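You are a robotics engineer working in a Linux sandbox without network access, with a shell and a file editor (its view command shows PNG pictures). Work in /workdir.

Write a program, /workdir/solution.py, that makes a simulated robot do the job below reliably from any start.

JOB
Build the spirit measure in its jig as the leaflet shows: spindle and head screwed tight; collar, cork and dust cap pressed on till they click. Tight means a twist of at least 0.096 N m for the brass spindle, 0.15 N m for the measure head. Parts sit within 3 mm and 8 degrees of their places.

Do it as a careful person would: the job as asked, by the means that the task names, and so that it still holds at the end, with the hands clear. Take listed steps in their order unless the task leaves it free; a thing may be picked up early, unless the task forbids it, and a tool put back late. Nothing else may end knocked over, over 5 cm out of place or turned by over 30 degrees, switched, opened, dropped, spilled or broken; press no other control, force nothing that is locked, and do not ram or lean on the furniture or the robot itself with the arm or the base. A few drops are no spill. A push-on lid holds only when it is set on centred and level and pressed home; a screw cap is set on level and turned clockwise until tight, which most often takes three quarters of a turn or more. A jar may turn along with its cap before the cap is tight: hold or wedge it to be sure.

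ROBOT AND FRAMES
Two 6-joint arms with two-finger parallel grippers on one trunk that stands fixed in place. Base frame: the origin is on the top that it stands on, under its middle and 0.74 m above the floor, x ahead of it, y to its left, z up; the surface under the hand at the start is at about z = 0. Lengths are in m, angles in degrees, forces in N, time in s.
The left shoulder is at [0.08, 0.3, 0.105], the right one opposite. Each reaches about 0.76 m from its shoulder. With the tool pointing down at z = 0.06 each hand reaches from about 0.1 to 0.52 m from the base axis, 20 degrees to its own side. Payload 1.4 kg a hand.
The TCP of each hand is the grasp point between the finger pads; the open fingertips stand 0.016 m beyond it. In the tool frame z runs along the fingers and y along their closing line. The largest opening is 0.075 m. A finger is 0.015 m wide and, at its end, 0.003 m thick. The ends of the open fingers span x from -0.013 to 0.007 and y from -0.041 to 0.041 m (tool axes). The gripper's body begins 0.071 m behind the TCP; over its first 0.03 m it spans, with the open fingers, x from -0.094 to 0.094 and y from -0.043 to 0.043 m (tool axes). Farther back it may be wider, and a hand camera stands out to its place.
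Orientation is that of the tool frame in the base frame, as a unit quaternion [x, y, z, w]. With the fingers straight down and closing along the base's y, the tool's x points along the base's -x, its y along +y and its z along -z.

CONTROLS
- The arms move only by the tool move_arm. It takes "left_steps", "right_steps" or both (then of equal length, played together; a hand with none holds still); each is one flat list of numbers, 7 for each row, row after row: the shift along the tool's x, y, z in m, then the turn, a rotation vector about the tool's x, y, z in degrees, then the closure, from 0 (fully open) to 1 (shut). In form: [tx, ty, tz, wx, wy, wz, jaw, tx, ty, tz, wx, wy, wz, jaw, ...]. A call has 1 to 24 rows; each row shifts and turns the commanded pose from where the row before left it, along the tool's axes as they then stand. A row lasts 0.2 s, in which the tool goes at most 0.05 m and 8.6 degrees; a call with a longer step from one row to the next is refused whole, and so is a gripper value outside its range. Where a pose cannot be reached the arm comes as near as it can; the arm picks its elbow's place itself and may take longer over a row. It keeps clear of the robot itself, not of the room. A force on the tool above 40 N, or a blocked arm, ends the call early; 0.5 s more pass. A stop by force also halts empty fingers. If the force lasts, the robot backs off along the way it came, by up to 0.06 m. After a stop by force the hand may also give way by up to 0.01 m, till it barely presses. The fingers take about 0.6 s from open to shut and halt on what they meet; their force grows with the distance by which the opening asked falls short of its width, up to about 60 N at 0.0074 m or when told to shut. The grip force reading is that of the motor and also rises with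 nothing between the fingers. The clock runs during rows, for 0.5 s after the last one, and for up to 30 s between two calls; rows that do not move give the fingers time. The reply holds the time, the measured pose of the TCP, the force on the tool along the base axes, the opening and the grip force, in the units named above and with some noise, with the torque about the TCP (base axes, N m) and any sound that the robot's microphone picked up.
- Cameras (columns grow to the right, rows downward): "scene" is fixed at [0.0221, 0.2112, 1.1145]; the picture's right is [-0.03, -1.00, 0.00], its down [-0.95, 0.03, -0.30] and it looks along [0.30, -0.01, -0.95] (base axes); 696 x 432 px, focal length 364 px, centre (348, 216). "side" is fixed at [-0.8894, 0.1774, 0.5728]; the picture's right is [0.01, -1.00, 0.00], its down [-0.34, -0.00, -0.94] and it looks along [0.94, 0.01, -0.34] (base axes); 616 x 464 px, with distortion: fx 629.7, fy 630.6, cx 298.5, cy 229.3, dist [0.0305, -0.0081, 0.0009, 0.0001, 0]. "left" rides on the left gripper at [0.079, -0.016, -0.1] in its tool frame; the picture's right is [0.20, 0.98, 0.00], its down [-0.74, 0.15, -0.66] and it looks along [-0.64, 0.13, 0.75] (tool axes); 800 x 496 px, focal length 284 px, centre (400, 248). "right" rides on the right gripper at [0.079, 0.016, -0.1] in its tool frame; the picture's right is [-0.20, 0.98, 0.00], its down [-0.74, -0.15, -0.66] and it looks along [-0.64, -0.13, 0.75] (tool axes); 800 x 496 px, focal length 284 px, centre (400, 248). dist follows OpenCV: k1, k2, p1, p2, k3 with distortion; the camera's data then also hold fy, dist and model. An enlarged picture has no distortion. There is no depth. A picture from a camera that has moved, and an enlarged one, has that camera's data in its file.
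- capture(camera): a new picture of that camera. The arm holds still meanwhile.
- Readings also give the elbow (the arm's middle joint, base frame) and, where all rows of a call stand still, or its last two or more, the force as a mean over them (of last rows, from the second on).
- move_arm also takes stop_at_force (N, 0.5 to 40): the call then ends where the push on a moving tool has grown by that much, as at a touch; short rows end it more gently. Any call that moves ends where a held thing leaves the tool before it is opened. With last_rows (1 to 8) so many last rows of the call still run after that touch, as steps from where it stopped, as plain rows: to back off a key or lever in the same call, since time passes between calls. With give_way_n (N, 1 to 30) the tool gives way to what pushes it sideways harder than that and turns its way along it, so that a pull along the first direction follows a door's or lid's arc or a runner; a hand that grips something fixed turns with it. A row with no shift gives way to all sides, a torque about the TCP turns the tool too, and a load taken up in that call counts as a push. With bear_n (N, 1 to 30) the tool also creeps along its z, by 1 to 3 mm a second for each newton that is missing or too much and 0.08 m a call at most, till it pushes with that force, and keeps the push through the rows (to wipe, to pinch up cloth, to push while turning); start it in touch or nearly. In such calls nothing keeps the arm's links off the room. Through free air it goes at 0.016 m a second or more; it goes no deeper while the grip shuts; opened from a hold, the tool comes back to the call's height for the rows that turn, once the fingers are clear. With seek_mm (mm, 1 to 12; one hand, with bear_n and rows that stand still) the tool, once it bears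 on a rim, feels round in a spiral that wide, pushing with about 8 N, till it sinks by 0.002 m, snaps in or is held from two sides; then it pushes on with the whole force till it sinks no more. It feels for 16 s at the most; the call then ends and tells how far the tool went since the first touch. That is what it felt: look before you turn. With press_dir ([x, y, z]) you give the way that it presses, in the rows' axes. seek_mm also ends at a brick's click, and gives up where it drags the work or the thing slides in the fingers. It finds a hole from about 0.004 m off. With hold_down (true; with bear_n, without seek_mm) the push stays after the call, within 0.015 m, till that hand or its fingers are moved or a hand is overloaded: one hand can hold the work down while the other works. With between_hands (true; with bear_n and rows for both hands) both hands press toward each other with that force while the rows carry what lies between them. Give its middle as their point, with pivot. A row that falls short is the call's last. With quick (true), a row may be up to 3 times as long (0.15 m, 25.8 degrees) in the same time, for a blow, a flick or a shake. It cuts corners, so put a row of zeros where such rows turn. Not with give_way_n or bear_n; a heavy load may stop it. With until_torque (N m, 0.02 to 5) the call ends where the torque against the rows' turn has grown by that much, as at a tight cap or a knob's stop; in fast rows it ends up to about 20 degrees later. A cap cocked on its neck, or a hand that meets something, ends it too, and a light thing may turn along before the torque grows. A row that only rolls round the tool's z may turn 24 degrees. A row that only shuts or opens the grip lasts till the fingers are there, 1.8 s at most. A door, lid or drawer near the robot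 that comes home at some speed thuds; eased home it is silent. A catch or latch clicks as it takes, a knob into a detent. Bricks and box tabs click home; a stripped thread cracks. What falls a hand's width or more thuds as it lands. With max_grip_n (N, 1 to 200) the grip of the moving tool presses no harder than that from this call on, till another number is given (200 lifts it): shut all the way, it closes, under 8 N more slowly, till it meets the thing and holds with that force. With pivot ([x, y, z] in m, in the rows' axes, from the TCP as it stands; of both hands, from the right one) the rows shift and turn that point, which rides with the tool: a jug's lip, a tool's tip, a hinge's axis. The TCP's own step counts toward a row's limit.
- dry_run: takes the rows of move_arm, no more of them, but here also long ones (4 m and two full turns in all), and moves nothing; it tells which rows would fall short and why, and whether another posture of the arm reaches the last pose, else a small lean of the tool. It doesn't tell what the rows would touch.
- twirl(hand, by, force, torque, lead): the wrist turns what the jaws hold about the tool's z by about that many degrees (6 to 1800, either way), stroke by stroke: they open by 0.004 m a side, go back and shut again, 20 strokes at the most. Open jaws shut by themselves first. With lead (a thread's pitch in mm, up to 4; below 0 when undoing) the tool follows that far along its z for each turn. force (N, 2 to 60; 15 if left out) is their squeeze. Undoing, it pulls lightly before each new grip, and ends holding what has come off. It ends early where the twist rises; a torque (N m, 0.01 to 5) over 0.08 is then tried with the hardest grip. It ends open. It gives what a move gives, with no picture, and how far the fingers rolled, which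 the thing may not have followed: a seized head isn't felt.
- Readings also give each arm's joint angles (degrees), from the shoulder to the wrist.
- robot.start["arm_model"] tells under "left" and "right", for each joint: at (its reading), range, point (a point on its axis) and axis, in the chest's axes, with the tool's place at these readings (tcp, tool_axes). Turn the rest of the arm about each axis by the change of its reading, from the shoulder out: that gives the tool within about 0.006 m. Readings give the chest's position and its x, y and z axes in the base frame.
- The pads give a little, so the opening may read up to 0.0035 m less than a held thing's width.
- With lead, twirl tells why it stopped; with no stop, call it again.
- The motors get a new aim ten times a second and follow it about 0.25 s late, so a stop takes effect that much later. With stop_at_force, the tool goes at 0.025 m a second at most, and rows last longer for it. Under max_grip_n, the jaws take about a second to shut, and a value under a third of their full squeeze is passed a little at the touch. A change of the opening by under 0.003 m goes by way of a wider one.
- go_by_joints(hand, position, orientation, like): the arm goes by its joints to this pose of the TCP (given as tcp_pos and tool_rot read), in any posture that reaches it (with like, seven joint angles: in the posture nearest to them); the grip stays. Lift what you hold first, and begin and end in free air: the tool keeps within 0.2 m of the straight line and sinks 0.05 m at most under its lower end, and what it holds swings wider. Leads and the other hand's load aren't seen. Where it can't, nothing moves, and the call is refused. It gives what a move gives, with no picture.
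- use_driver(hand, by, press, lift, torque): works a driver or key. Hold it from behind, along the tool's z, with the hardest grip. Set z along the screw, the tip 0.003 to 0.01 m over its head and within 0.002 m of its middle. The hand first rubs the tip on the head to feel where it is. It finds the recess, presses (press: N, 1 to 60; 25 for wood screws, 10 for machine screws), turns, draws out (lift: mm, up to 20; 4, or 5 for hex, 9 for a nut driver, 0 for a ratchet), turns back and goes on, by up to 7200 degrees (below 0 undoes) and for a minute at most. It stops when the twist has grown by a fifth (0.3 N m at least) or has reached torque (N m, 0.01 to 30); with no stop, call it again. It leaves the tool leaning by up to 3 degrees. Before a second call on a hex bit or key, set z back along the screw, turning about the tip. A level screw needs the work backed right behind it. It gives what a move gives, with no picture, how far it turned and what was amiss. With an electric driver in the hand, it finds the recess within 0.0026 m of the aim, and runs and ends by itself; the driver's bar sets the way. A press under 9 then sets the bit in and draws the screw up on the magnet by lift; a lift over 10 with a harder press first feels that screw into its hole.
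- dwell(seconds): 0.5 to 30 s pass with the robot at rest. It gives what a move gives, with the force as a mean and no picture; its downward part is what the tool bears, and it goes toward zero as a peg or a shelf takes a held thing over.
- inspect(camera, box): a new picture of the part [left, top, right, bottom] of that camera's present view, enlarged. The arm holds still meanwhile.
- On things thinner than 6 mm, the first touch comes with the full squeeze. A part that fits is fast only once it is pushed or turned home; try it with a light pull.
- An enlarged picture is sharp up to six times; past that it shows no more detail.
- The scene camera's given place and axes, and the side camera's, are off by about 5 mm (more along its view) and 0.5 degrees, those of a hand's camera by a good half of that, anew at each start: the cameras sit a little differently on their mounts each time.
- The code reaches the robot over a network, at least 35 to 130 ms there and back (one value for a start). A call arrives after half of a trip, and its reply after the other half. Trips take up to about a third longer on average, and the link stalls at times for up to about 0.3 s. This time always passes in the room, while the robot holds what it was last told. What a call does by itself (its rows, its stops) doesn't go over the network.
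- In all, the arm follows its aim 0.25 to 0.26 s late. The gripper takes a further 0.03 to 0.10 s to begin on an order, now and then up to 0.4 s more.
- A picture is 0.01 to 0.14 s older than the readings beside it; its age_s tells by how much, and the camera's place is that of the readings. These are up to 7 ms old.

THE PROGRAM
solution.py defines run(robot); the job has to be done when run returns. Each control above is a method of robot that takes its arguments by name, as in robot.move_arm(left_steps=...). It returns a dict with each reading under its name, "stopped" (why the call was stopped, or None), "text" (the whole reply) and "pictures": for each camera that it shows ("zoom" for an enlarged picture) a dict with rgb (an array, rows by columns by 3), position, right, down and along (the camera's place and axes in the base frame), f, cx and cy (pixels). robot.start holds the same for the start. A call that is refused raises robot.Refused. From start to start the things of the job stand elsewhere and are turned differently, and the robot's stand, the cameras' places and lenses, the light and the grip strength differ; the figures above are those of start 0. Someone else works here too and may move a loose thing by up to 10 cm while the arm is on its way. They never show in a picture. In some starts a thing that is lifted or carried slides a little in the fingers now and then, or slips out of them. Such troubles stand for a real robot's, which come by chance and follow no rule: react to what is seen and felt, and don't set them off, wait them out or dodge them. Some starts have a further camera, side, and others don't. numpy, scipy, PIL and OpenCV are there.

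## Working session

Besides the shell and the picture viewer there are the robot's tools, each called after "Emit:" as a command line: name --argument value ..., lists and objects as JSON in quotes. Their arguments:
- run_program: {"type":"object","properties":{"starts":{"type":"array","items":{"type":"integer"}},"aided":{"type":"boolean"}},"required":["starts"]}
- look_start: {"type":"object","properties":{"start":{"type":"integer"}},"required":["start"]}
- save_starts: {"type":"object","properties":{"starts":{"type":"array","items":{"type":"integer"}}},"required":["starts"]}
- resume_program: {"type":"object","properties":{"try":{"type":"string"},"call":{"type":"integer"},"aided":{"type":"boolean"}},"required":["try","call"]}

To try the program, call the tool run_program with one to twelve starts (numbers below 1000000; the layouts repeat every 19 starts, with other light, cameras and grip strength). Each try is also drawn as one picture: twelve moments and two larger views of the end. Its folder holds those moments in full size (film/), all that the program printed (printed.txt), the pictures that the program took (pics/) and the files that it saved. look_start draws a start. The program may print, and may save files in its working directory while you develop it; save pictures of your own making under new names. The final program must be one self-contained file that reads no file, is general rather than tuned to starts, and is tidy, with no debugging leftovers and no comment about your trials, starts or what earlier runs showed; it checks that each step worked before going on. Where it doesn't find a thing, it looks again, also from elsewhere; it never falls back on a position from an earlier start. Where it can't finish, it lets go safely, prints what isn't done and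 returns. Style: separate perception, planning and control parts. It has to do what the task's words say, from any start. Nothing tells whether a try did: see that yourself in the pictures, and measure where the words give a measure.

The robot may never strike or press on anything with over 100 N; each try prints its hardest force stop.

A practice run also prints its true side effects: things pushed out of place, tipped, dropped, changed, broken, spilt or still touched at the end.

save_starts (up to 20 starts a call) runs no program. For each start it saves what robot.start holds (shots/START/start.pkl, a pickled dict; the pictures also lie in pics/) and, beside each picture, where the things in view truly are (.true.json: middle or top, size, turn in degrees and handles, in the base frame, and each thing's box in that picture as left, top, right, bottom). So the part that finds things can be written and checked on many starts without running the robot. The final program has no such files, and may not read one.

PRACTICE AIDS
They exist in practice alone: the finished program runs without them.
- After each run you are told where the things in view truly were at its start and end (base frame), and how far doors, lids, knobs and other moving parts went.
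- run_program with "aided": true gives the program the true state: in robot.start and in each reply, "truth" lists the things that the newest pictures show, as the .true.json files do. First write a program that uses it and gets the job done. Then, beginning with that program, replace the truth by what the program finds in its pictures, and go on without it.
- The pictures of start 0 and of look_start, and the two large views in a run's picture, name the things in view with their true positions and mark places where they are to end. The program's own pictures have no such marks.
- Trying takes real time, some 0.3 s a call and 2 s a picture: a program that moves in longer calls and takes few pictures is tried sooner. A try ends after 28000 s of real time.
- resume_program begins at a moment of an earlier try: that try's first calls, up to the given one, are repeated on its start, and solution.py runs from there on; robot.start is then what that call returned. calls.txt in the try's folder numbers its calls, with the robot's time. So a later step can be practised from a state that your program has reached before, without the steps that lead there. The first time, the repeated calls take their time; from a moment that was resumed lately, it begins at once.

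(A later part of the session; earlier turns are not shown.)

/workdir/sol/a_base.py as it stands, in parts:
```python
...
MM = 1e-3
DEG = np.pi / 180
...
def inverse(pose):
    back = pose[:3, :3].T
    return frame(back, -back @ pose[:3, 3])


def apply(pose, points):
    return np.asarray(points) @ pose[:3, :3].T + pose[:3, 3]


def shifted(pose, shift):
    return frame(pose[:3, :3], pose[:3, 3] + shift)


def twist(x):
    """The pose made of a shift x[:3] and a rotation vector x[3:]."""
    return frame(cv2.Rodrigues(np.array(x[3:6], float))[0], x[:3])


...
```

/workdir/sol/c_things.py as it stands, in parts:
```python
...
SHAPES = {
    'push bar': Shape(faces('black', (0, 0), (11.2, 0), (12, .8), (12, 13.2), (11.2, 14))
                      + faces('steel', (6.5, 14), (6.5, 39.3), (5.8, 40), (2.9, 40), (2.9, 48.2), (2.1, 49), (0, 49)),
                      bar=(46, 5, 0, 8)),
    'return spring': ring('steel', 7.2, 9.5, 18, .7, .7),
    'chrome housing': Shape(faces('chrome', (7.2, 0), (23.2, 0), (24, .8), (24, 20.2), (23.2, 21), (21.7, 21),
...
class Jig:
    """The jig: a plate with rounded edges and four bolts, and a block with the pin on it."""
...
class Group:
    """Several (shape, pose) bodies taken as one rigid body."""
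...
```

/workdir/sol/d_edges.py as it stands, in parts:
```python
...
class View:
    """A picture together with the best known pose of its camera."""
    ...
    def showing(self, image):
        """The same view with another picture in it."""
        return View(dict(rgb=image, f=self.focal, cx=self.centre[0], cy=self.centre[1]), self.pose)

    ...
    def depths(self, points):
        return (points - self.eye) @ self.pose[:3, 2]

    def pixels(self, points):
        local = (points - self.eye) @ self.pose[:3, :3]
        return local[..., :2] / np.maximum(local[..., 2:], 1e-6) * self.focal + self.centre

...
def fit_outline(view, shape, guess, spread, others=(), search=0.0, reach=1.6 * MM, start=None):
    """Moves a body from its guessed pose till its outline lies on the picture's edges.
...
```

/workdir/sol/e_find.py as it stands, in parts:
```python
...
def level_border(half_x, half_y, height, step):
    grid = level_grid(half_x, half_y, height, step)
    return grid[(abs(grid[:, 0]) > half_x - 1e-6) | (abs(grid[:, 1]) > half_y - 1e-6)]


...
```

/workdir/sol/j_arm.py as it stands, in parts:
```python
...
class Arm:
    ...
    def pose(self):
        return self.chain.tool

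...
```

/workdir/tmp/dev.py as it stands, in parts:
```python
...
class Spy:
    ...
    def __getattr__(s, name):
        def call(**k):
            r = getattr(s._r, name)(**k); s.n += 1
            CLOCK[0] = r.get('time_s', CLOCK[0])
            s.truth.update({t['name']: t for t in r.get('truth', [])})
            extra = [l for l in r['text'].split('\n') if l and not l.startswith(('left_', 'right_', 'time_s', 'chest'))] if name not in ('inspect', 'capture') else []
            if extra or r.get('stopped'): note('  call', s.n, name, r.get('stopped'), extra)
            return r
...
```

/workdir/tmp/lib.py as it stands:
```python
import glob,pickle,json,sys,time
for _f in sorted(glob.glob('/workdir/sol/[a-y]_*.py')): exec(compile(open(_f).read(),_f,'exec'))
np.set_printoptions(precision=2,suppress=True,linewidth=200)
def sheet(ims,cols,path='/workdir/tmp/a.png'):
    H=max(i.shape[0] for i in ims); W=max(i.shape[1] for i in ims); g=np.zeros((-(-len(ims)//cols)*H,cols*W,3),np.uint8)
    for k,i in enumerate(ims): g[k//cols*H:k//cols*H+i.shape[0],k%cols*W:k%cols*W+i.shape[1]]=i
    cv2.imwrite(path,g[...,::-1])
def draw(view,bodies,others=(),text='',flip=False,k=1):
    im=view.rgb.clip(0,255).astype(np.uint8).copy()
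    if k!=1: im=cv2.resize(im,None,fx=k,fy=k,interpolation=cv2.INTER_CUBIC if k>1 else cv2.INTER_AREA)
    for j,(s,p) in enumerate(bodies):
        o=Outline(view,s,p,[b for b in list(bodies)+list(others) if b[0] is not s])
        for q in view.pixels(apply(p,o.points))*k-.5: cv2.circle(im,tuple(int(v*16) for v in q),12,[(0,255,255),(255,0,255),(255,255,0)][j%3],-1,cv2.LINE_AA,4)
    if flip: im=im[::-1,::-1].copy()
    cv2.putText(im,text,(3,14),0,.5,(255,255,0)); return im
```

Emit:
run_program --starts '[0,1,5,7,14,15]'

```text
start 0: the program ran to its end; ended at 82 s after 50 calls; force stops 0; side effects: none; picture: runs/009_start0/film.png
truly, at the start (base frame, m): push bar middle [0.258, 0.138, 0.025], turned 127.0 degrees; return spring middle [0.662, 0.418, 0.009], turned -123.0 degrees; chrome housing middle [0.685, 0.509, 0.011], turned -85.0 degrees; red seal middle [0.6, 0.23, 0.015], turned -158.0 degrees; sight tube middle [0.458, 0.133, 0.017], turned -101.0 degrees; green seal middle [0.668, 0.258, 0.015], turned -158.0 degrees; brass spindle middle [0.488, 0.256, 0.027], turned -70.0 degrees; measure head middle [0.355, 0.004, 0.031], turned 41.0 degrees; copper collar middle [0.077, 0.127, 0.006], turned -121.0 degrees; tapered cork middle [0.519, 0.07, 0.014], turned 14.0 degrees; dust cap middle [0.202, -0.006, 0.007], turned -87.0 degrees; seal rest middle [0.634, 0.244, 0.006], turned -158.0 degrees; leaflet middle [0.684, 0.025, 0.133], turned -138.0 degrees
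truly, at the end (base frame, m): push bar middle [0.258, 0.138, 0.025], turned 127.0 degrees; return spring middle [0.662, 0.418, 0.009], turned -123.0 degrees; chrome housing middle [0.685, 0.509, 0.011], turned -85.0 degrees; red seal middle [0.6, 0.23, 0.015], turned -158.0 degrees; sight tube middle [0.458, 0.133, 0.017], turned -101.0 degrees; green seal middle [0.668, 0.258, 0.015], turned -158.0 degrees; brass spindle middle [0.488, 0.256, 0.027], turned -70.0 degrees; measure head middle [0.355, 0.004, 0.031], turned 41.0 degrees; copper collar middle [0.077, 0.127, 0.006], turned -121.0 degrees; tapered cork middle [0.519, 0.07, 0.014], turned 14.0 degrees; dust cap middle [0.202, -0.006, 0.007], turned -87.0 degrees

start 1: the program ran to its end; ended at 60 s after 47 calls; force stops 0; side effects: none; picture: runs/009_start1/film.png
truly, at the start (base frame, m): push bar middle [0.231, -0.237, 0.025], turned -164.0 degrees; return spring middle [0.312, -0.096, 0.009], turned -126.0 degrees; chrome housing middle [0.018, -0.11, 0.011], turned 126.0 degrees; red seal middle [0.174, -0.118, 0.015], turned -49.0 degrees; sight tube middle [0.435, -0.152, 0.017], turned -29.0 degrees; green seal middle [0.126, -0.062, 0.015], turned -49.0 degrees; brass spindle middle [0.259, -0.32, 0.027], turned -30.0 degrees; measure head middle [0.525, -0.161, 0.031], turned -56.0 degrees; copper collar middle [0.511, -0.337, 0.006], turned -67.0 degrees; tapered cork middle [0.26, -0.148, 0.014], turned 105.0 degrees; dust cap middle [0.295, -0.288, 0.007], turned 56.0 degrees; leaflet middle [0.6, -0.015, 0.133], turned -43.0 degrees; seal rest middle [0.15, -0.09, 0.006], turned -49.0 degrees
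truly, at the end (base frame, m): push bar middle [0.231, -0.237, 0.025], turned -164.0 degrees; return spring middle [0.312, -0.096, 0.009], turned -126.0 degrees; chrome housing middle [0.018, -0.11, 0.011], turned 126.0 degrees; red seal middle [0.174, -0.118, 0.015], turned -49.0 degrees; sight tube middle [0.435, -0.152, 0.017], turned -29.0 degrees; green seal middle [0.126, -0.062, 0.015], turned -49.0 degrees; brass spindle middle [0.259, -0.32, 0.027], turned -30.0 degrees; measure head middle [0.525, -0.161, 0.031], turned -56.0 degrees; copper collar middle [0.511, -0.337, 0.006], turned -67.0 degrees; tapered cork middle [0.26, -0.148, 0.014], turned 105.0 degrees; dust cap middle [0.295, -0.288, 0.007], turned 56.0 degrees; seal rest middle [0.15, -0.09, 0.006], turned -49.0 degrees; leaflet middle [0.6, -0.015, 0.133], turned -43.0 degrees

start 5: the program ran to its end; ended at 70 s after 50 calls; force stops 0; side effects: none; picture: runs/009_start5/film.png
truly, at the start (base frame, m): push bar middle [0.339, -0.031, 0.025], turned 100.0 degrees; return spring middle [0.379, 0.149, 0.009], turned 15.0 degrees; chrome housing middle [0.4, -0.194, 0.011], turned -2.0 degrees; red seal middle [0.23, -0.118, 0.015], turned -55.0 degrees; sight tube middle [0.224, -0.361, 0.017], turned -9.0 degrees; green seal middle [0.188, -0.057, 0.015], turned -55.0 degrees; brass spindle middle [0.188, -0.21, 0.027], turned 108.0 degrees; measure head middle [0.368, -0.328, 0.031], turned 47.0 degrees; copper collar middle [0.293, -0.354, 0.006], turned -111.0 degrees; tapered cork middle [0.104, -0.2, 0.014], turned 84.0 degrees; dust cap middle [0.329, -0.588, 0.007], turned -27.0 degrees; leaflet middle [0.558, -0.25, 0.133], turned -84.0 degrees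; seal rest middle [0.209, -0.088, 0.006], turned -55.0 degrees
truly, at the end (base frame, m): push bar middle [0.339, -0.031, 0.025], turned 100.0 degrees; return spring middle [0.379, 0.149, 0.009], turned 15.0 degrees; chrome housing middle [0.4, -0.194, 0.011], turned -2.0 degrees; red seal middle [0.23, -0.118, 0.015], turned -55.0 degrees; sight tube middle [0.224, -0.361, 0.017], turned -9.0 degrees; green seal middle [0.188, -0.057, 0.015], turned -55.0 degrees; brass spindle middle [0.188, -0.21, 0.027], turned 108.0 degrees; measure head middle [0.368, -0.328, 0.031], turned 47.0 degrees; copper collar middle [0.293, -0.354, 0.006], turned -111.0 degrees; tapered cork middle [0.104, -0.2, 0.014], turned 84.0 degrees; dust cap middle [0.329, -0.588, 0.007], turned -27.0 degrees; seal rest middle [0.209, -0.088, 0.006], turned -55.0 degrees

start 7: the program ran to its end; ended at 73 s after 50 calls; force stops 0; side effects: none; picture: runs/009_start7/film.png
truly, at the start (base frame, m): push bar middle [0.394, -0.005, 0.025], turned -74.0 degrees; return spring middle [0.251, -0.292, 0.009], turned 91.0 degrees; chrome housing middle [0.155, 0.009, 0.011], turned -24.0 degrees; red seal middle [0.255, 0.054, 0.015], turned -38.0 degrees; sight tube middle [0.464, -0.562, 0.017], turned -146.0 degrees; green seal middle [0.197, 0.099, 0.015], turned -38.0 degrees; brass spindle middle [0.256, -0.2, 0.027], turned -169.0 degrees; measure head middle [0.47, -0.287, 0.031], turned 164.0 degrees; copper collar middle [0.255, -0.377, 0.006], turned -26.0 degrees; tapered cork middle [0.471, -0.039, 0.014], turned 0.0 degrees; dust cap middle [0.63, -0.406, 0.007], turned -85.0 degrees; seal rest middle [0.226, 0.077, 0.006], turned -38.0 degrees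; leaflet middle [0.553, 0.125, 0.133], turned -51.0 degrees
truly, at the end (base frame, m): push bar middle [0.394, -0.005, 0.025], turned -74.0 degrees; return spring middle [0.251, -0.292, 0.009], turned 91.0 degrees; chrome housing middle [0.155, 0.009, 0.011], turned -24.0 degrees; red seal middle [0.255, 0.054, 0.015], turned -38.0 degrees; sight tube middle [0.464, -0.562, 0.017], turned -146.0 degrees; green seal middle [0.197, 0.099, 0.015], turned -38.0 degrees; brass spindle middle [0.256, -0.2, 0.027], turned -169.0 degrees; measure head middle [0.47, -0.287, 0.031], turned 164.0 degrees; copper collar middle [0.255, -0.377, 0.006], turned -26.0 degrees; tapered cork middle [0.471, -0.039, 0.014], turned 0.0 degrees; dust cap middle [0.63, -0.406, 0.007], turned -85.0 degrees; seal rest middle [0.226, 0.077, 0.006], turned -38.0 degrees

start 14: the program crashed; ended at 31 s after 25 calls; force stops 0; side effects: none; picture: runs/009_start14/film.png
truly, at the start (base frame, m): push bar middle [0.381, 0.331, 0.025], turned -78.0 degrees; return spring middle [0.551, 0.405, 0.009], turned -54.0 degrees; chrome housing middle [0.503, 0.219, 0.011], turned -19.0 degrees; red seal middle [0.6, 0.28, 0.015], turned -133.0 degrees; sight tube middle [0.329, 0.08, 0.017], turned 50.0 degrees; green seal middle [0.651, 0.335, 0.015], turned -133.0 degrees; brass spindle middle [0.731, 0.406, 0.027], turned -70.0 degrees; measure head middle [0.297, 0.279, 0.031], turned -12.0 degrees; copper collar middle [0.12, 0.182, 0.006], turned 156.0 degrees; tapered cork middle [0.277, -0.02, 0.014], turned 49.0 degrees; dust cap middle [0.19, 0.044, 0.007], turned -66.0 degrees; seal rest middle [0.626, 0.308, 0.006], turned -133.0 degrees; leaflet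 middle [0.635, 0.069, 0.133], turned -129.0 degrees
truly, at the end (base frame, m): push bar middle [0.381, 0.331, 0.025], turned -78.0 degrees; return spring middle [0.551, 0.405, 0.009], turned -54.0 degrees; chrome housing middle [0.503, 0.219, 0.011], turned -19.0 degrees; red seal middle [0.6, 0.28, 0.015], turned -133.0 degrees; sight tube middle [0.329, 0.08, 0.017], turned 50.0 degrees; green seal middle [0.651, 0.335, 0.015], turned -133.0 degrees; brass spindle middle [0.731, 0.406, 0.027], turned -70.0 degrees; measure head middle [0.297, 0.279, 0.031], turned -12.0 degrees; copper collar middle [0.12, 0.182, 0.006], turned 156.0 degrees; tapered cork middle [0.277, -0.02, 0.014], turned 49.0 degrees; dust cap middle [0.19, 0.044, 0.007], turned -66.0 degrees; seal rest middle [0.626, 0.308, 0.006], turned -133.0 degrees
Traceback (most recent call last):
  File "solution.py", line 1381, in run
    look.calibrate(a)
    ~~~~~~~~~~~~~~^^^
  File "solution.py", line 1319, in calibrate
    arm.travel(pose)
    ~~~~~~~~~~^^^^^^
  File "solution.py", line 1173, in travel
    return self.follow(plan_route(self.room, self.hand, self.pose, goal, self.spheres()))
           ~~~~~~~~~~~^^^^^^^^^^^^^^^^^^^^^^^^^^^^^^^^^^^^^^^^^^^^^^^^^^^^^^^^^^^^^^^^^^^
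  File "solution.py", line 1158, in follow
    path, sense = self.joints_along(poses)
                  ~~~~~~~~~~~~~~~~~^^^^^^^
  File "solution.py", line 1150, in joints_along
    raise Failure(f'the {self.hand} hand cannot reach that far')
<run_path>.Failure: the left hand cannot reach that far

start 15: the program crashed; ended at 53 s after 42 calls; force stops 0; side effects: none; picture: runs/009_start15/film.png
truly, at the start (base frame, m): push bar middle [0.443, -0.086, 0.025], turned 146.0 degrees; return spring middle [0.357, -0.087, 0.009], turned -10.0 degrees; chrome housing middle [0.03, 0.145, 0.011], turned 26.0 degrees; red seal middle [0.213, -0.031, 0.015], turned 3.0 degrees; sight tube middle [0.428, 0.115, 0.017], turned 63.0 degrees; green seal middle [0.139, -0.036, 0.015], turned 3.0 degrees; brass spindle middle [0.361, -0.138, 0.027], turned -177.0 degrees; measure head middle [0.78, -0.159, 0.031], turned -75.0 degrees; copper collar middle [0.67, -0.024, 0.006], turned 163.0 degrees; tapered cork middle [0.342, 0.095, 0.014], turned 19.0 degrees; dust cap middle [0.654, 0.107, 0.007], turned -53.0 degrees; leaflet middle [0.542, 0.308, 0.133], turned -12.0 degrees; seal rest middle [0.176, -0.033, 0.006], turned 3.0 degrees
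truly, at the end (base frame, m): push bar middle [0.443, -0.086, 0.025], turned 146.0 degrees; return spring middle [0.357, -0.087, 0.009], turned -10.0 degrees; chrome housing middle [0.03, 0.145, 0.011], turned 26.0 degrees; red seal middle [0.213, -0.031, 0.015], turned 3.0 degrees; sight tube middle [0.428, 0.115, 0.017], turned 63.0 degrees; green seal middle [0.139, -0.036, 0.015], turned 3.0 degrees; brass spindle middle [0.361, -0.138, 0.027], turned -177.0 degrees; measure head middle [0.78, -0.159, 0.031], turned -75.0 degrees; copper collar middle [0.67, -0.024, 0.006], turned 163.0 degrees; tapered cork middle [0.342, 0.095, 0.014], turned 19.0 degrees; dust cap middle [0.654, 0.107, 0.007], turned -53.0 degrees; seal rest middle [0.176, -0.033, 0.006], turned 3.0 degrees; leaflet middle [0.542, 0.308, 0.133], turned -12.0 degrees
solution.py:601: RuntimeWarning: invalid value encountered in log
  light = np.log(cv2.GaussianBlur(view.rgb, (0, 0), 0.7) + 6)
Traceback (most recent call last):
  File "solution.py", line 1381, in run
    look.calibrate(a)
    ~~~~~~~~~~~~~~^^^
  File "solution.py", line 1319, in calibrate
    arm.travel(pose)
    ~~~~~~~~~~^^^^^^
  File "solution.py", line 1173, in travel
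    return self.follow(plan_route(self.room, self.hand, self.pose, goal, self.spheres()))
           ~~~~~~~~~~~^^^^^^^^^^^^^^^^^^^^^^^^^^^^^^^^^^^^^^^^^^^^^^^^^^^^^^^^^^^^^^^^^^^
  File "solution.py", line 1158, in follow
    path, sense = self.joints_along(poses)
                  ~~~~~~~~~~~~~~~~~^^^^^^^
  File "solution.py", line 1150, in joints_along
    raise Failure(f'the {self.hand} hand cannot reach that far')
<run_path>.Failure: the right hand cannot reach that far
```

```bash
cd /workdir; for s in 0 1 7 14 15; do echo == $s; cat runs/009_start$s/notes.txt | cut -c1-200; done
```

```text
== 0
    4   call 2 move_arm None ["left joints allow a turn about the tool's z of: [120.0, -120.0]"]
   10   call 3 move_arm None ["right joints allow a turn about the tool's z of: [130.0, -130.0]"]
   13   call 4 move_arm None ["right joints allow a turn about the tool's z of: [120.0, -120.0]"]
[0]    13 scene
   13 jig [392.96 170.96] 45.00
   21   call 14 move_arm None ["left joints allow a turn about the tool's z of: [120.0, -120.0]"]
   22   call 15 move_arm None ["left joints allow a turn about the tool's z of: [120.0, -120.0]"]
[1]    22 mount left 0.85 [-3.46  1.    2.45  1.69 -5.18 -3.88]
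   23   call 17 move_arm None ["left joints allow a turn about the tool's z of: [120.0, -120.0]"]
[2]    23 mount left 0.77 [-3.5   0.98  2.61 -0.41 -5.36 -5.94]
   25   call 19 move_arm None ["left joints allow a turn about the tool's z of: [120.0, -120.0]"]
[3]    25 mount left 0.84 [-3.36  0.95  2.43 -0.25 -5.22 -6.15]
[4]    25 jig left 0.90 [-11.06  -2.43  -8.25   0.82   4.13   1.27]
   30   call 22 move_arm None ["left joints allow a turn about the tool's z of: [220.0, -10.0]"]
[5]    30 jig left 0.82 [ 1.37 -0.72  2.95 -0.44  0.37 -0.29]
   35   call 24 move_arm None ["left joints allow a turn about the tool's z of: [30.0, -230.0]"]
[6]    35 jig left 0.65 [ 1.81  2.97 -4.09  0.93 -0.47  0.22]
   39   call 26 move_arm None ["left joints allow a turn about the tool's z of: [20.0, -220.0]"]
[7]    39 jig left 0.88 [ 0.38 -1.36  0.88 -0.23  0.17  0.09]
[8]    39 wide left
   39 left [-0.86 -0.97  0.38 -1.2  -2.41  2.17  0.    0.05  0.05  0.23  0.12 -0.   -0.16  0.01 -0.01 -0.08  0.04 -0.09] [ 0.2  -0.48 -0.05] [-0.07 -0.4   0.04] [[-0.47 -1.24 -1.32 -1.3  -1.13 -1.19]
 [ 0.56  1.06  0.82  1.62  1.16  1.27]]
   45   call 29 move_arm None ["left joints allow a turn about the tool's z of: [110.0, -140.0]"]
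   48   call 30 move_arm None ["left joints allow a turn about the tool's z of: [130.0, -120.0]"]
[9]    48 wide left
   54   call 32 move_arm None ["right joints allow a turn about the tool's z of: [130.0, -130.0]"]
   59   call 33 move_arm None ["right joints allow a turn about the tool's z of: [120.0, -120.0]"]
   60   call 34 move_arm None ["right joints allow a turn about the tool's z of: [120.0, -120.0]"]
[10]    60 mount right 0.91 [-5.84 -2.56 -1.33  6.3  -7.11  0.72]
   61   call 36 move_arm None ["right joints allow a turn about the tool's z of: [120.0, -120.0]"]
[11]    61 mount right 0.79 [-5.83 -2.57 -1.36  5.84 -7.17  0.09]
   63   call 38 move_arm None ["right joints allow a turn about the tool's z of: [120.0, -120.0]"]
[12]    63 mount right 0.88 [-5.83 -2.56 -1.37  5.71 -7.9   0.07]
[13]    63 jig right 0.86 [ 1.09  7.12  8.37  1.95 -1.01 -2.26]
   66   call 41 move_arm None ["right joints allow a turn about the tool's z of: [150.0, -90.0]"]
[14]    66 jig right 0.70 [ 6.04  2.6  -5.57 -1.05 -1.07 -0.9 ]
   68   call 43 move_arm None ["right joints allow a turn about the tool's z of: [110.0, -120.0]"]
[15]    68 jig right 0.78 [-4.65  1.63  5.05  0.82  0.65  0.64]
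   71   call 45 move_arm None ["right joints allow a turn about the tool's z of: [80.0, -150.0]"]
[16]    71 jig right 0.85 [ 0.37 -0.28 -1.04  0.58  0.43  0.02]
[17]    71 wide right
   71 right [-1.39  1.69 -1.09  2.31 -0.69 -3.4   0.   -0.    0.06  0.28 -0.04 -0.    0.08  0.    0.   -0.1   0.03 -0.21] [ 0.4   1.53 -0.71] [-0.03 -0.86 -0.12] [[-0.44 -1.54 -1.48 -1.47 -1.16 -1.16]
 [ 0.57  1.32  1.08  1.27  1.33  1.17]]
   78   call 48 move_arm None ["right joints allow a turn about the tool's z of: [110.0, -150.0]"]
   82   call 49 move_arm None ["right joints allow a turn about the tool's z of: [120.0, -130.0]"]
[18]    82 wide right
   82 jig [399.46 164.97] 44.46
== 1
    3   call 2 move_arm None ["left joints allow a turn about the tool's z of: [120.0, -120.0]"]
    7   call 3 move_arm None ["right joints allow a turn about the tool's z of: [130.0, -120.0]"]
[0]     7 scene
    7 jig [ 368. -202.] 135.00
   15   call 13 move_arm None ["left joints allow a turn about the tool's z of: [120.0, -120.0]"]
   16   call 14 move_arm None ["left joints allow a turn about the tool's z of: [120.0, -120.0]"]
[1]    16 mount left 0.90 [-0.4  -1.01  3.76  5.87 -5.75 -4.94]
   17   call 16 move_arm None ["left joints allow a turn about the tool's z of: [120.0, -120.0]"]
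[2]    17 mount left 0.78 [-0.38 -0.96  3.57  8.1  -6.41 -2.19]
   18   call 18 move_arm None ["left joints allow a turn about the tool's z of: [120.0, -120.0]"]
[3]    18 mount left 0.89 [-0.42 -0.95  3.66  8.41 -6.49 -1.93]
[4]    18 jig left 0.84 [-9.55 14.52  6.96 -1.05  3.4  -0.48]
   22   call 21 move_arm None ["left joints allow a turn about the tool's z of: [120.0, -120.0]"]
[5]    22 jig left 0.71 [-1.25 -2.75 -1.44 -0.81 -0.51  0.17]
   24   call 23 move_arm None ["left joints allow a turn about the tool's z of: [120.0, -120.0]"]
[6]    24 jig left 0.74 [ 1.82 -3.3   1.16  0.01 -0.29  0.11]
   27   call 25 move_arm None ["left joints allow a turn about the tool's z of: [90.0, -150.0]"]
[7]    27 jig left 0.69 [-7.91  6.74 -4.71 -0.49  0.74  0.37]
[8]    27 wide left
   27 left [ 3.42  0.32  0.28  2.7   3.71  0.49  0.    0.03  0.07  0.05  0.14  0.    0.1   0.04 -0.01 -0.07  0.   -0.02] [-0.78 -2.76 -0.59] [ 0.09 -0.19  0.21] [[-0.4  -1.32 -1.31 -1.27 -1.1  -1.1 ]
 [ 0.56  1.18  0.72  1.39  1.23  1.28]]
   32   call 28 move_arm None ["left joints allow a turn about the tool's z of: [120.0, -120.0]"]
[9]    32 wide left
   37   call 30 move_arm None ["right joints allow a turn about the tool's z of: [120.0, -120.0]"]
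   38   call 31 move_arm None ["right joints allow a turn about the tool's z of: [120.0, -120.0]"]
[10]    38 mount right 0.90 [-2.24 -1.06 -1.29 -0.25 -4.61  3.19]
   39   call 33 move_arm None ["right joints allow a turn about the tool's z of: [120.0, -120.0]"]
[11]    39 mount right 0.69 [-2.25 -1.07 -1.36 -1.01 -5.28  2.19]
   40   call 35 move_arm None ["right joints allow a turn about the tool's z of: [120.0, -120.0]"]
[12]    40 mount right 0.87 [-2.22 -1.07 -1.36 -1.29 -5.05  2.04]
[13]    40 jig right 0.92 [ 8.32 10.52 -6.01  1.56 -3.14 -1.56]
   45   call 38 move_arm None ["right joints allow a turn about the tool's z of: [230.0, -20.0]"]
[14]    45 jig right 0.78 [ 0.63  1.97 -4.42  1.31  0.26  0.45]
   51   call 40 move_arm None ["right joints allow a turn about the tool's z of: [30.0, -210.0]"]
   51   call 41 move_arm None ["right joints allow a turn about the tool's z of: [30.0, -210.0]"]
[15]    51 jig right 0.77 [ 0.47 -1.17 -0.35 -0.12 -0.61  0.47]
   54   call 43 move_arm None ["right joints allow a turn about the tool's z of: [20.0, -230.0]"]
[16]    54 jig right 0.84 [ 3.2   0.12 -0.95 -0.07 -1.07  0.08]
[17]    54 wide right
   54 right [ 1.46 -0.12 -0.29 -1.51  1.64 -1.02  0.    0.03  0.06  0.33  0.02 -0.   -0.15 -0.03  0.02 -0.07 -0.02 -0.06] [ 0.03 -0.18 -0.25] [ 0.25 -0.77  0.01] [[-0.48 -1.37 -1.37 -1.1  -1.27 -1.25]
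 [ 0.47  1.1   0.85  1.22  1.29  1.08]]
   60   call 46 move_arm None ["right joints allow a turn about the tool's z of: [120.0, -130.0]"]
[18]    60 wide right
   60 jig [ 369.12 -198.87] 135.73
== 7
    5   call 2 move_arm None ["left joints allow a turn about the tool's z of: [120.0, -120.0]"]
    9   call 3 move_arm None ["right joints allow a turn about the tool's z of: [120.0, -130.0]"]
[0]     9 scene
    9 jig [ 400. -156.] 135.60
   18   call 13 move_arm None ["left joints allow a turn about the tool's z of: [120.0, -120.0]"]
   20   call 14 move_arm None ["left joints allow a turn about the tool's z of: [120.0, -120.0]"]
   20   call 15 move_arm None ["left joints allow a turn about the tool's z of: [120.0, -120.0]"]
[1]    20 mount left 0.85 [-0.32  2.27 -0.86 -2.38 -3.86 -4.69]
   22   call 17 move_arm None ["left joints allow a turn about the tool's z of: [120.0, -120.0]"]
[2]    22 mount left 0.73 [-0.24  2.42 -1.    3.07 -5.85  2.12]
   23   call 19 move_arm None ["left joints allow a turn about the tool's z of: [120.0, -120.0]"]
[3]    23 mount left 0.81 [-0.16  2.39 -1.08  2.   -3.88  1.13]
[4]    23 jig left 0.44 [-59.47  38.66  -6.15   1.58   3.44   0.46]
   26   call 22 move_arm None ["left joints allow a turn about the tool's z of: [150.0, -90.0]"]
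[5]    26 jig left 0.90 [-17.01  25.55  13.8    2.05   3.57   0.28]
   30   call 24 move_arm None ["left joints allow a turn about the tool's z of: [80.0, -160.0]"]
[6]    30 jig left 0.69 [-12.3    6.49 -11.56  -1.73   1.32   2.13]
   33   call 26 move_arm None ["left joints allow a turn about the tool's z of: [50.0, -190.0]"]
[7]    33 jig left 0.73 [ 3.17 -7.25 -3.72  1.54 -0.89 -1.07]
   36   call 28 move_arm None ["left joints allow a turn about the tool's z of: [120.0, -120.0]"]
[8]    36 jig left 0.86 [ 3.6   1.55  0.95  0.72 -0.04 -0.24]
[9]    36 wide left
   36 left [ 2.16  1.52 -0.73  1.18  0.48  0.18  0.    0.02  0.11  0.89 -0.19  0.    0.28  0.04 -0.   -0.07  0.34 -0.25] [-5.14 -1.8  -0.85] [-0.33  1.1   0.14] [[-0.47 -1.41 -1.35 -1.1  -1.25 -1.25]
 [ 0.42  1.42  0.68  1.65  1.22  1.27]]
   43   call 31 move_arm None ["left joints allow a turn about the tool's z of: [130.0, -120.0]"]
   45   call 32 move_arm None ["left joints allow a turn about the tool's z of: [120.0, -130.0]"]
[10]    45 wide left
   51   call 34 move_arm None ["right joints allow a turn about the tool's z of: [120.0, -120.0]"]
   51   call 35 move_arm None ["right joints allow a turn about the tool's z of: [120.0, -120.0]"]
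[11]    51 mount right 0.87 [-1.51  0.36 -0.88  5.58 -2.02  1.62]
   53   call 37 move_arm None ["right joints allow a turn about the tool's z of: [120.0, -120.0]"]
[12]    53 mount right 0.43 [-1.63  0.56 -0.77  9.87 -1.92  9.42]
   54   call 39 move_arm None ["right joints allow a turn about the tool's z of: [120.0, -120.0]"]
[13]    54 mount right 0.85 [-1.51  0.34 -0.89  4.74 -1.46  0.75]
[14]    54 jig right 0.88 [ 6.18  2.45 -2.19  0.09  0.49 -0.12]
   59   call 42 move_arm None ["right joints allow a turn about the tool's z of: [220.0, -20.0]"]
[15]    59 jig right 0.87 [-3.1  -2.64 -0.87 -1.97  1.15 -0.6 ]
   63   call 44 move_arm None ["right joints allow a turn about the tool's z of: [220.0, -30.0]"]
[16]    63 jig right 0.73 [-1.89  2.    2.96  0.67  1.57 -0.91]
   67   call 46 move_arm None ["right joints allow a turn about the tool's z of: [30.0, -210.0]"]
[17]    67 jig right 0.81 [ 2.89 -1.77 -0.42  0.85 -0.18 -0.08]
[18]    67 wide right
   67 right [-0.78  0.   -0.04  1.09  0.07  1.51  0.   -0.    0.05  0.29  0.05  0.   -0.12 -0.01 -0.01 -0.08 -0.09 -0.15] [ 0.13 -1.48 -0.09] [-0.46 -0.45  0.12] [[-0.53 -1.1  -1.39 -1.1  -1.34 -1.27]
 [ 0.45  1.19  0.76  1.35  1.19  1.15]]
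   73   call 49 move_arm None ["right joints allow a turn about the tool's z of: [130.0, -120.0]"]
[19]    73 wide right
   73 jig [ 396.69 -170.09] 135.32
== 14
    4   call 2 move_arm None ["left joints allow a turn about the tool's z of: [120.0, -120.0]"]
   10   call 3 move_arm None ["right joints allow a turn about the tool's z of: [120.0, -120.0]"]
[0]    10 scene
   10 jig [397.04 156.  ] 45.00
   18   call 14 move_arm None ["left joints allow a turn about the tool's z of: [120.0, -120.0]"]
   19   call 15 move_arm None ["left joints allow a turn about the tool's z of: [120.0, -120.0]"]
[1]    19 mount left 0.85 [ 3.33  2.63 -1.05 -4.23  2.63  0.25]
   21   call 17 move_arm None ["left joints allow a turn about the tool's z of: [120.0, -120.0]"]
[2]    21 mount left 0.79 [ 3.33  2.63 -1.24 -3.38  2.95  1.07]
   22   call 19 move_arm None ["left joints allow a turn about the tool's z of: [120.0, -120.0]"]
[3]    22 mount left 0.86 [ 3.32  2.63 -1.15 -2.91  3.93  1.19]
[4]    22 jig left 0.93 [ -0.83  22.83 -10.37   3.5    3.83  -0.25]
   26   call 22 move_arm None ["left joints allow a turn about the tool's z of: [210.0, -30.0]"]
[5]    26 jig left 0.75 [ 0.46 -4.25 -0.99 -1.03  0.99 -0.72]
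   31   call 24 move_arm None ["left joints allow a turn about the tool's z of: [30.0, -230.0]"]
== 15
    4   call 2 move_arm None ["left joints allow a turn about the tool's z of: [120.0, -120.0]"]
    8   call 3 move_arm None ["right joints allow a turn about the tool's z of: [120.0, -120.0]"]
[0]     8 scene
    8 jig [440.96  16.  ] 0.60
   15   call 13 move_arm None ["left joints allow a turn about the tool's z of: [120.0, -120.0]"]
   16   call 14 move_arm None ["left joints allow a turn about the tool's z of: [120.0, -120.0]"]
[1]    16 mount left 0.84 [-1.54 -1.11  2.29  4.27  0.94 -0.76]
   17   call 16 move_arm None ["left joints allow a turn about the tool's z of: [120.0, -120.0]"]
[2]    17 mount left 0.77 [-1.56 -1.18  2.13  3.34  1.44 -2.73]
   19   call 18 move_arm None ["left joints allow a turn about the tool's z of: [120.0, -120.0]"]
[3]    19 mount left 0.82 [-1.61 -1.15  2.18  3.33  1.13 -2.36]
[4]    19 jig left 0.66 [  6.93  -1.75 -14.14   2.91   0.64  -2.01]
   23   call 21 move_arm None ["left joints allow a turn about the tool's z of: [180.0, -60.0]"]
[5]    23 jig left 0.88 [-2.11  5.64  9.19 -1.66  1.   -0.24]
   27   call 23 move_arm None ["left joints allow a turn about the tool's z of: [80.0, -160.0]"]
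[6]    27 jig left 0.85 [ 0.4   3.47  3.08 -1.14  0.24 -0.07]
   29   call 25 move_arm None ["left joints allow a turn about the tool's z of: [60.0, -20.0]"]
[7]    29 jig left 0.85 [ 2.55  0.18 -2.21 -0.12 -0.01  0.07]
[8]    29 wide left
   29 left [-1.37 -2.98  1.83 -1.81 -1.76 -4.48  0.    0.19  0.07  0.19  0.48  0.   -0.24  0.03  0.   -0.18 -0.22 -0.14] [-0.58 -0.65 -1.2 ] [-0.53  0.12  0.04] [[-0.44 -1.44 -1.5  -1.29 -1.12 -1.07]
 [ 0.48  1.43  0.86  1.62  1.2   1.26]]
   34   call 28 move_arm None ["left joints allow a turn about the tool's z of: [120.0, -130.0]"]
[9]    34 wide left
   40   call 30 move_arm None ["right joints allow a turn about the tool's z of: [120.0, -120.0]"]
   42   call 31 move_arm None ["right joints allow a turn about the tool's z of: [120.0, -120.0]"]
   43   call 32 move_arm None ["right joints allow a turn about the tool's z of: [120.0, -120.0]"]
[10]    43 mount right 0.85 [ 1.43 -2.19 -2.26  0.05 -8.19 -3.2 ]
   44   call 34 move_arm None ["right joints allow a turn about the tool's z of: [120.0, -120.0]"]
[11]    44 mount right 0.70 [ 1.38 -2.13 -2.34  2.22 -7.66 -0.96]
   46   call 36 move_arm None ["right joints allow a turn about the tool's z of: [120.0, -120.0]"]
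[12]    46 mount right 0.76 [ 1.25 -2.17 -2.19  1.72 -9.52 -1.44]
[13]    46 jig right 0.62 [-33.41 -19.15   0.87  -9.72   5.16  -2.15]
   50   call 39 move_arm None ["right joints allow a turn about the tool's z of: [210.0, -30.0]"]
   53   call 41 move_arm None ["right joints allow a turn about the tool's z of: [120.0, -130.0]"]
[14]    53 jig right 0.78 [  5.36  15.26 -12.97   3.35   0.37   2.91]
```

```bash
cd /workdir; sed -i "s/not l.startswith(('left_', 'right_', 'time_s', 'chest'))/not l.startswith(('left_', 'right_', 'time_s', 'chest')) and 'joints allow' not in l/" tmp/dev.py
cat >> tmp/lib.py <<'E'
def revive(d):
    if isinstance(d,str): return SHAPES[d]
    if d[0]=='Group': return Group([(revive(a),p) for a,p in d[1]])
    return globals()[d[0]](*d[1:])
def load(run):
    run=sorted(glob.glob(f'/workdir/runs/{run}'))[-1]; L=pickle.load(open(run+'/log.pkl','rb'))
    for e in L:
        e['view']=lambda e=e:View(dict(rgb=cv2.imdecode(e['jpg'],1),f=e['f'],cx=e['c'][0],cy=e['c'][1]),e['pose'])
        e['bodies']=[(revive(a),p) for a,p in e['bodies']]; e['others']=[(revive(a),p) for a,p in e['others']]
    return L
E
cat > show.py <<'E'
#!/usr/bin/env python3
# usage: show.py cols scale run:idx,idx ...
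exec(open('/workdir/tmp/lib.py').read())
import os
if os.path.exists('/workdir/tmp/a.png'): os.remove('/workdir/tmp/a.png')
ims=[]
for a in sys.argv[3:]:
    r,ix=a.split(':'); L=load(r)
    for i in ix.split(','):
        for j in (range(int(i.split('-')[0]),int(i.split('-')[1])+1) if '-' in i else [int(i)]):
            e=L[j]; v=e['view'](); ims.append(draw(v,e['bodies'],e['others'],text=f"{r[-7:]}[{j}] "+e['text'][:60],flip=v.size[0]==800,k=float(sys.argv[2])))
sheet(ims,int(sys.argv[1]))
E
chmod +x show.py; ./show.py 3 0.75 009_start7:4-8,16 009_start15:13,14 009_start1:7
```

```text
(no output)
```

View /workdir/tmp/a.png

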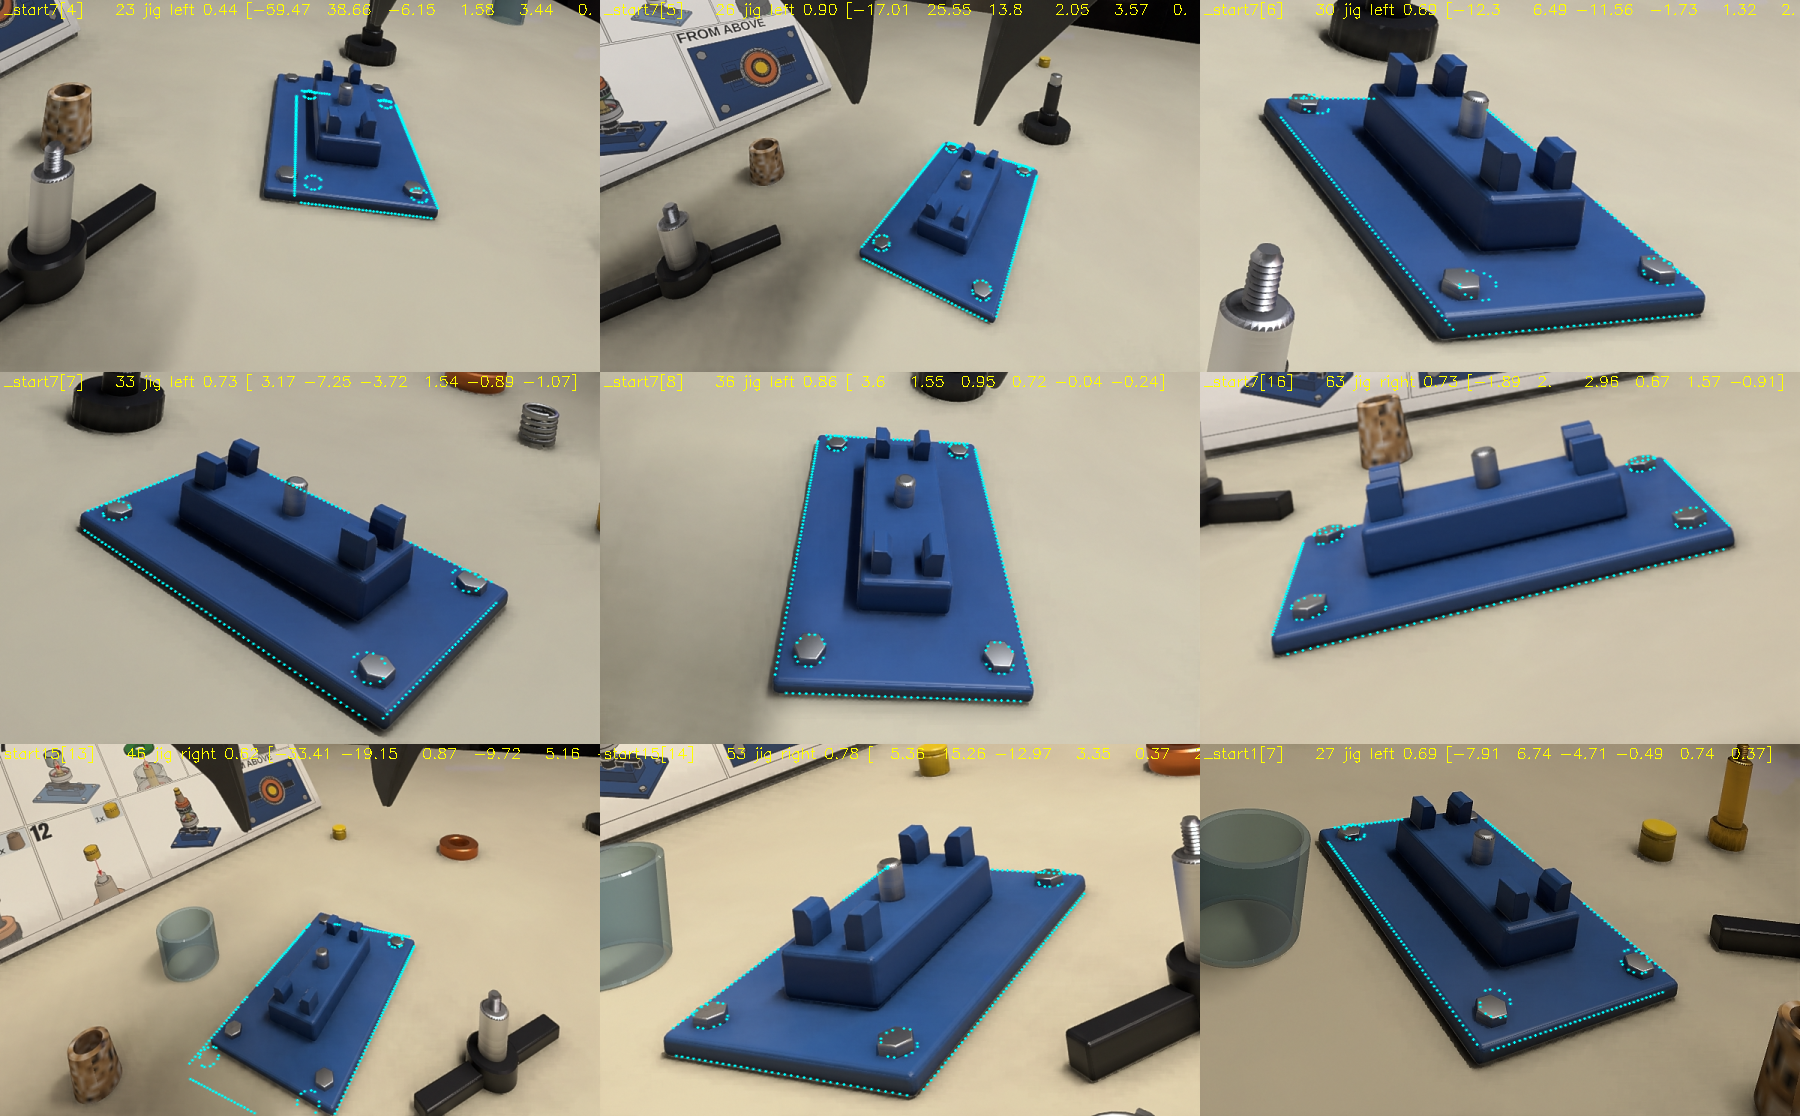

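```bash
cd /workdir; cat > sol/f_jig.py <<'E'

def fit_jig(view, guess, others, doubt):
    """The jig's pose in a hand camera's view, from a guess that may be off by doubt."""
    red, _, blue = np.moveaxis(cv2.GaussianBlur(view.rgb, (0, 0), 1.0), 2, 0)
    blueness = np.clip(((blue - red) / (blue + red + 8) + 0.05) / 0.3, 0, 1)
    plate = np.vstack([level_border(*Jig.HALF, z, 0.04) for z in (0, Jig.THICKNESS)])
    coarse, scale = 4, view.focal / view.depths(guess[:3, 3])
    pad = int(doubt * scale / coarse) + 1
    small = cv2.resize(blueness, None, fx=1 / coarse, fy=1 / coarse, interpolation=cv2.INTER_AREA)
    stencil = np.zeros_like(small)
    cv2.fillConvexPoly(stencil, cv2.convexHull((view.pixels(apply(guess, plate)) / coarse).astype(np.int32)), 1)
    match = cv2.matchTemplate(np.pad(small - 0.4, pad), stencil, cv2.TM_CCORR)
    shift = (np.array(cv2.minMaxLoc(match)[3]) - pad) * coarse / scale
    spread = np.repeat([doubt / 2, doubt / 0.6], 3)
    fit = fit_outline(view.showing(np.dstack([blueness * 120] * 3)), Jig(), guess, spread, others,
                      reach=doubt / 4, start=shifted(guess, view.pose[:3, :2] @ shift))
    return fit_outline(view, Jig(), guess, spread, others, reach=1.0 * MM, start=fit.pose)

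E
cat > tmp/t3.py <<'E'
exec(open('tmp/lib.py').read())
ims=[];out=[]
for s in (0,1,5,7,14,15):
    L=load(f'009_start{s}'); row=[]
    for i,e in enumerate(L):
        if ' jig ' not in e['text']: continue
        v=e['view'](); x=np.array(e['text'].split('[')[1].strip(' ]').split(),float)*np.repeat([MM,DEG],3)
        g=e['bodies'][0][1]@inverse(twist(x)); hand=e['text'].split()[2]
        f=fit_jig(v,g,[],.05); row.append('%.2f'%f.support); out.append((s,i,f.pose,f.support))
        if f.support<.8: ims.append(draw(v,[(Jig(),f.pose)],text=f'{s} {i} {f.support:.2f}',flip=True,k=.75))
    print(s,row)
pickle.dump(out,open('tmp/jigfits.pkl','wb'))
if ims: sheet(ims[:9],3)
E
rm -f tmp/a.png; time python tmp/t3.py
```

```text
0 ['0.90', '0.82', '0.66', '0.88', '0.86', '0.70', '0.78', '0.86']
1 ['0.84', '0.71', '0.74', '0.69', '0.92', '0.78', '0.77', '0.84']
5 ['0.85', '0.85', '0.71', '0.60', '0.88', '0.83', '0.87', '0.83']
7 ['0.81', '0.90', '0.77', '0.69', '0.86', '0.88', '0.87', '0.73', '0.81']
14 ['0.93', '0.75']
15 ['0.67', '0.88', '0.77', '0.68', '0.93', '0.67']
real	0m5.353s
user	0m4.952s
sys	0m0.506s
```

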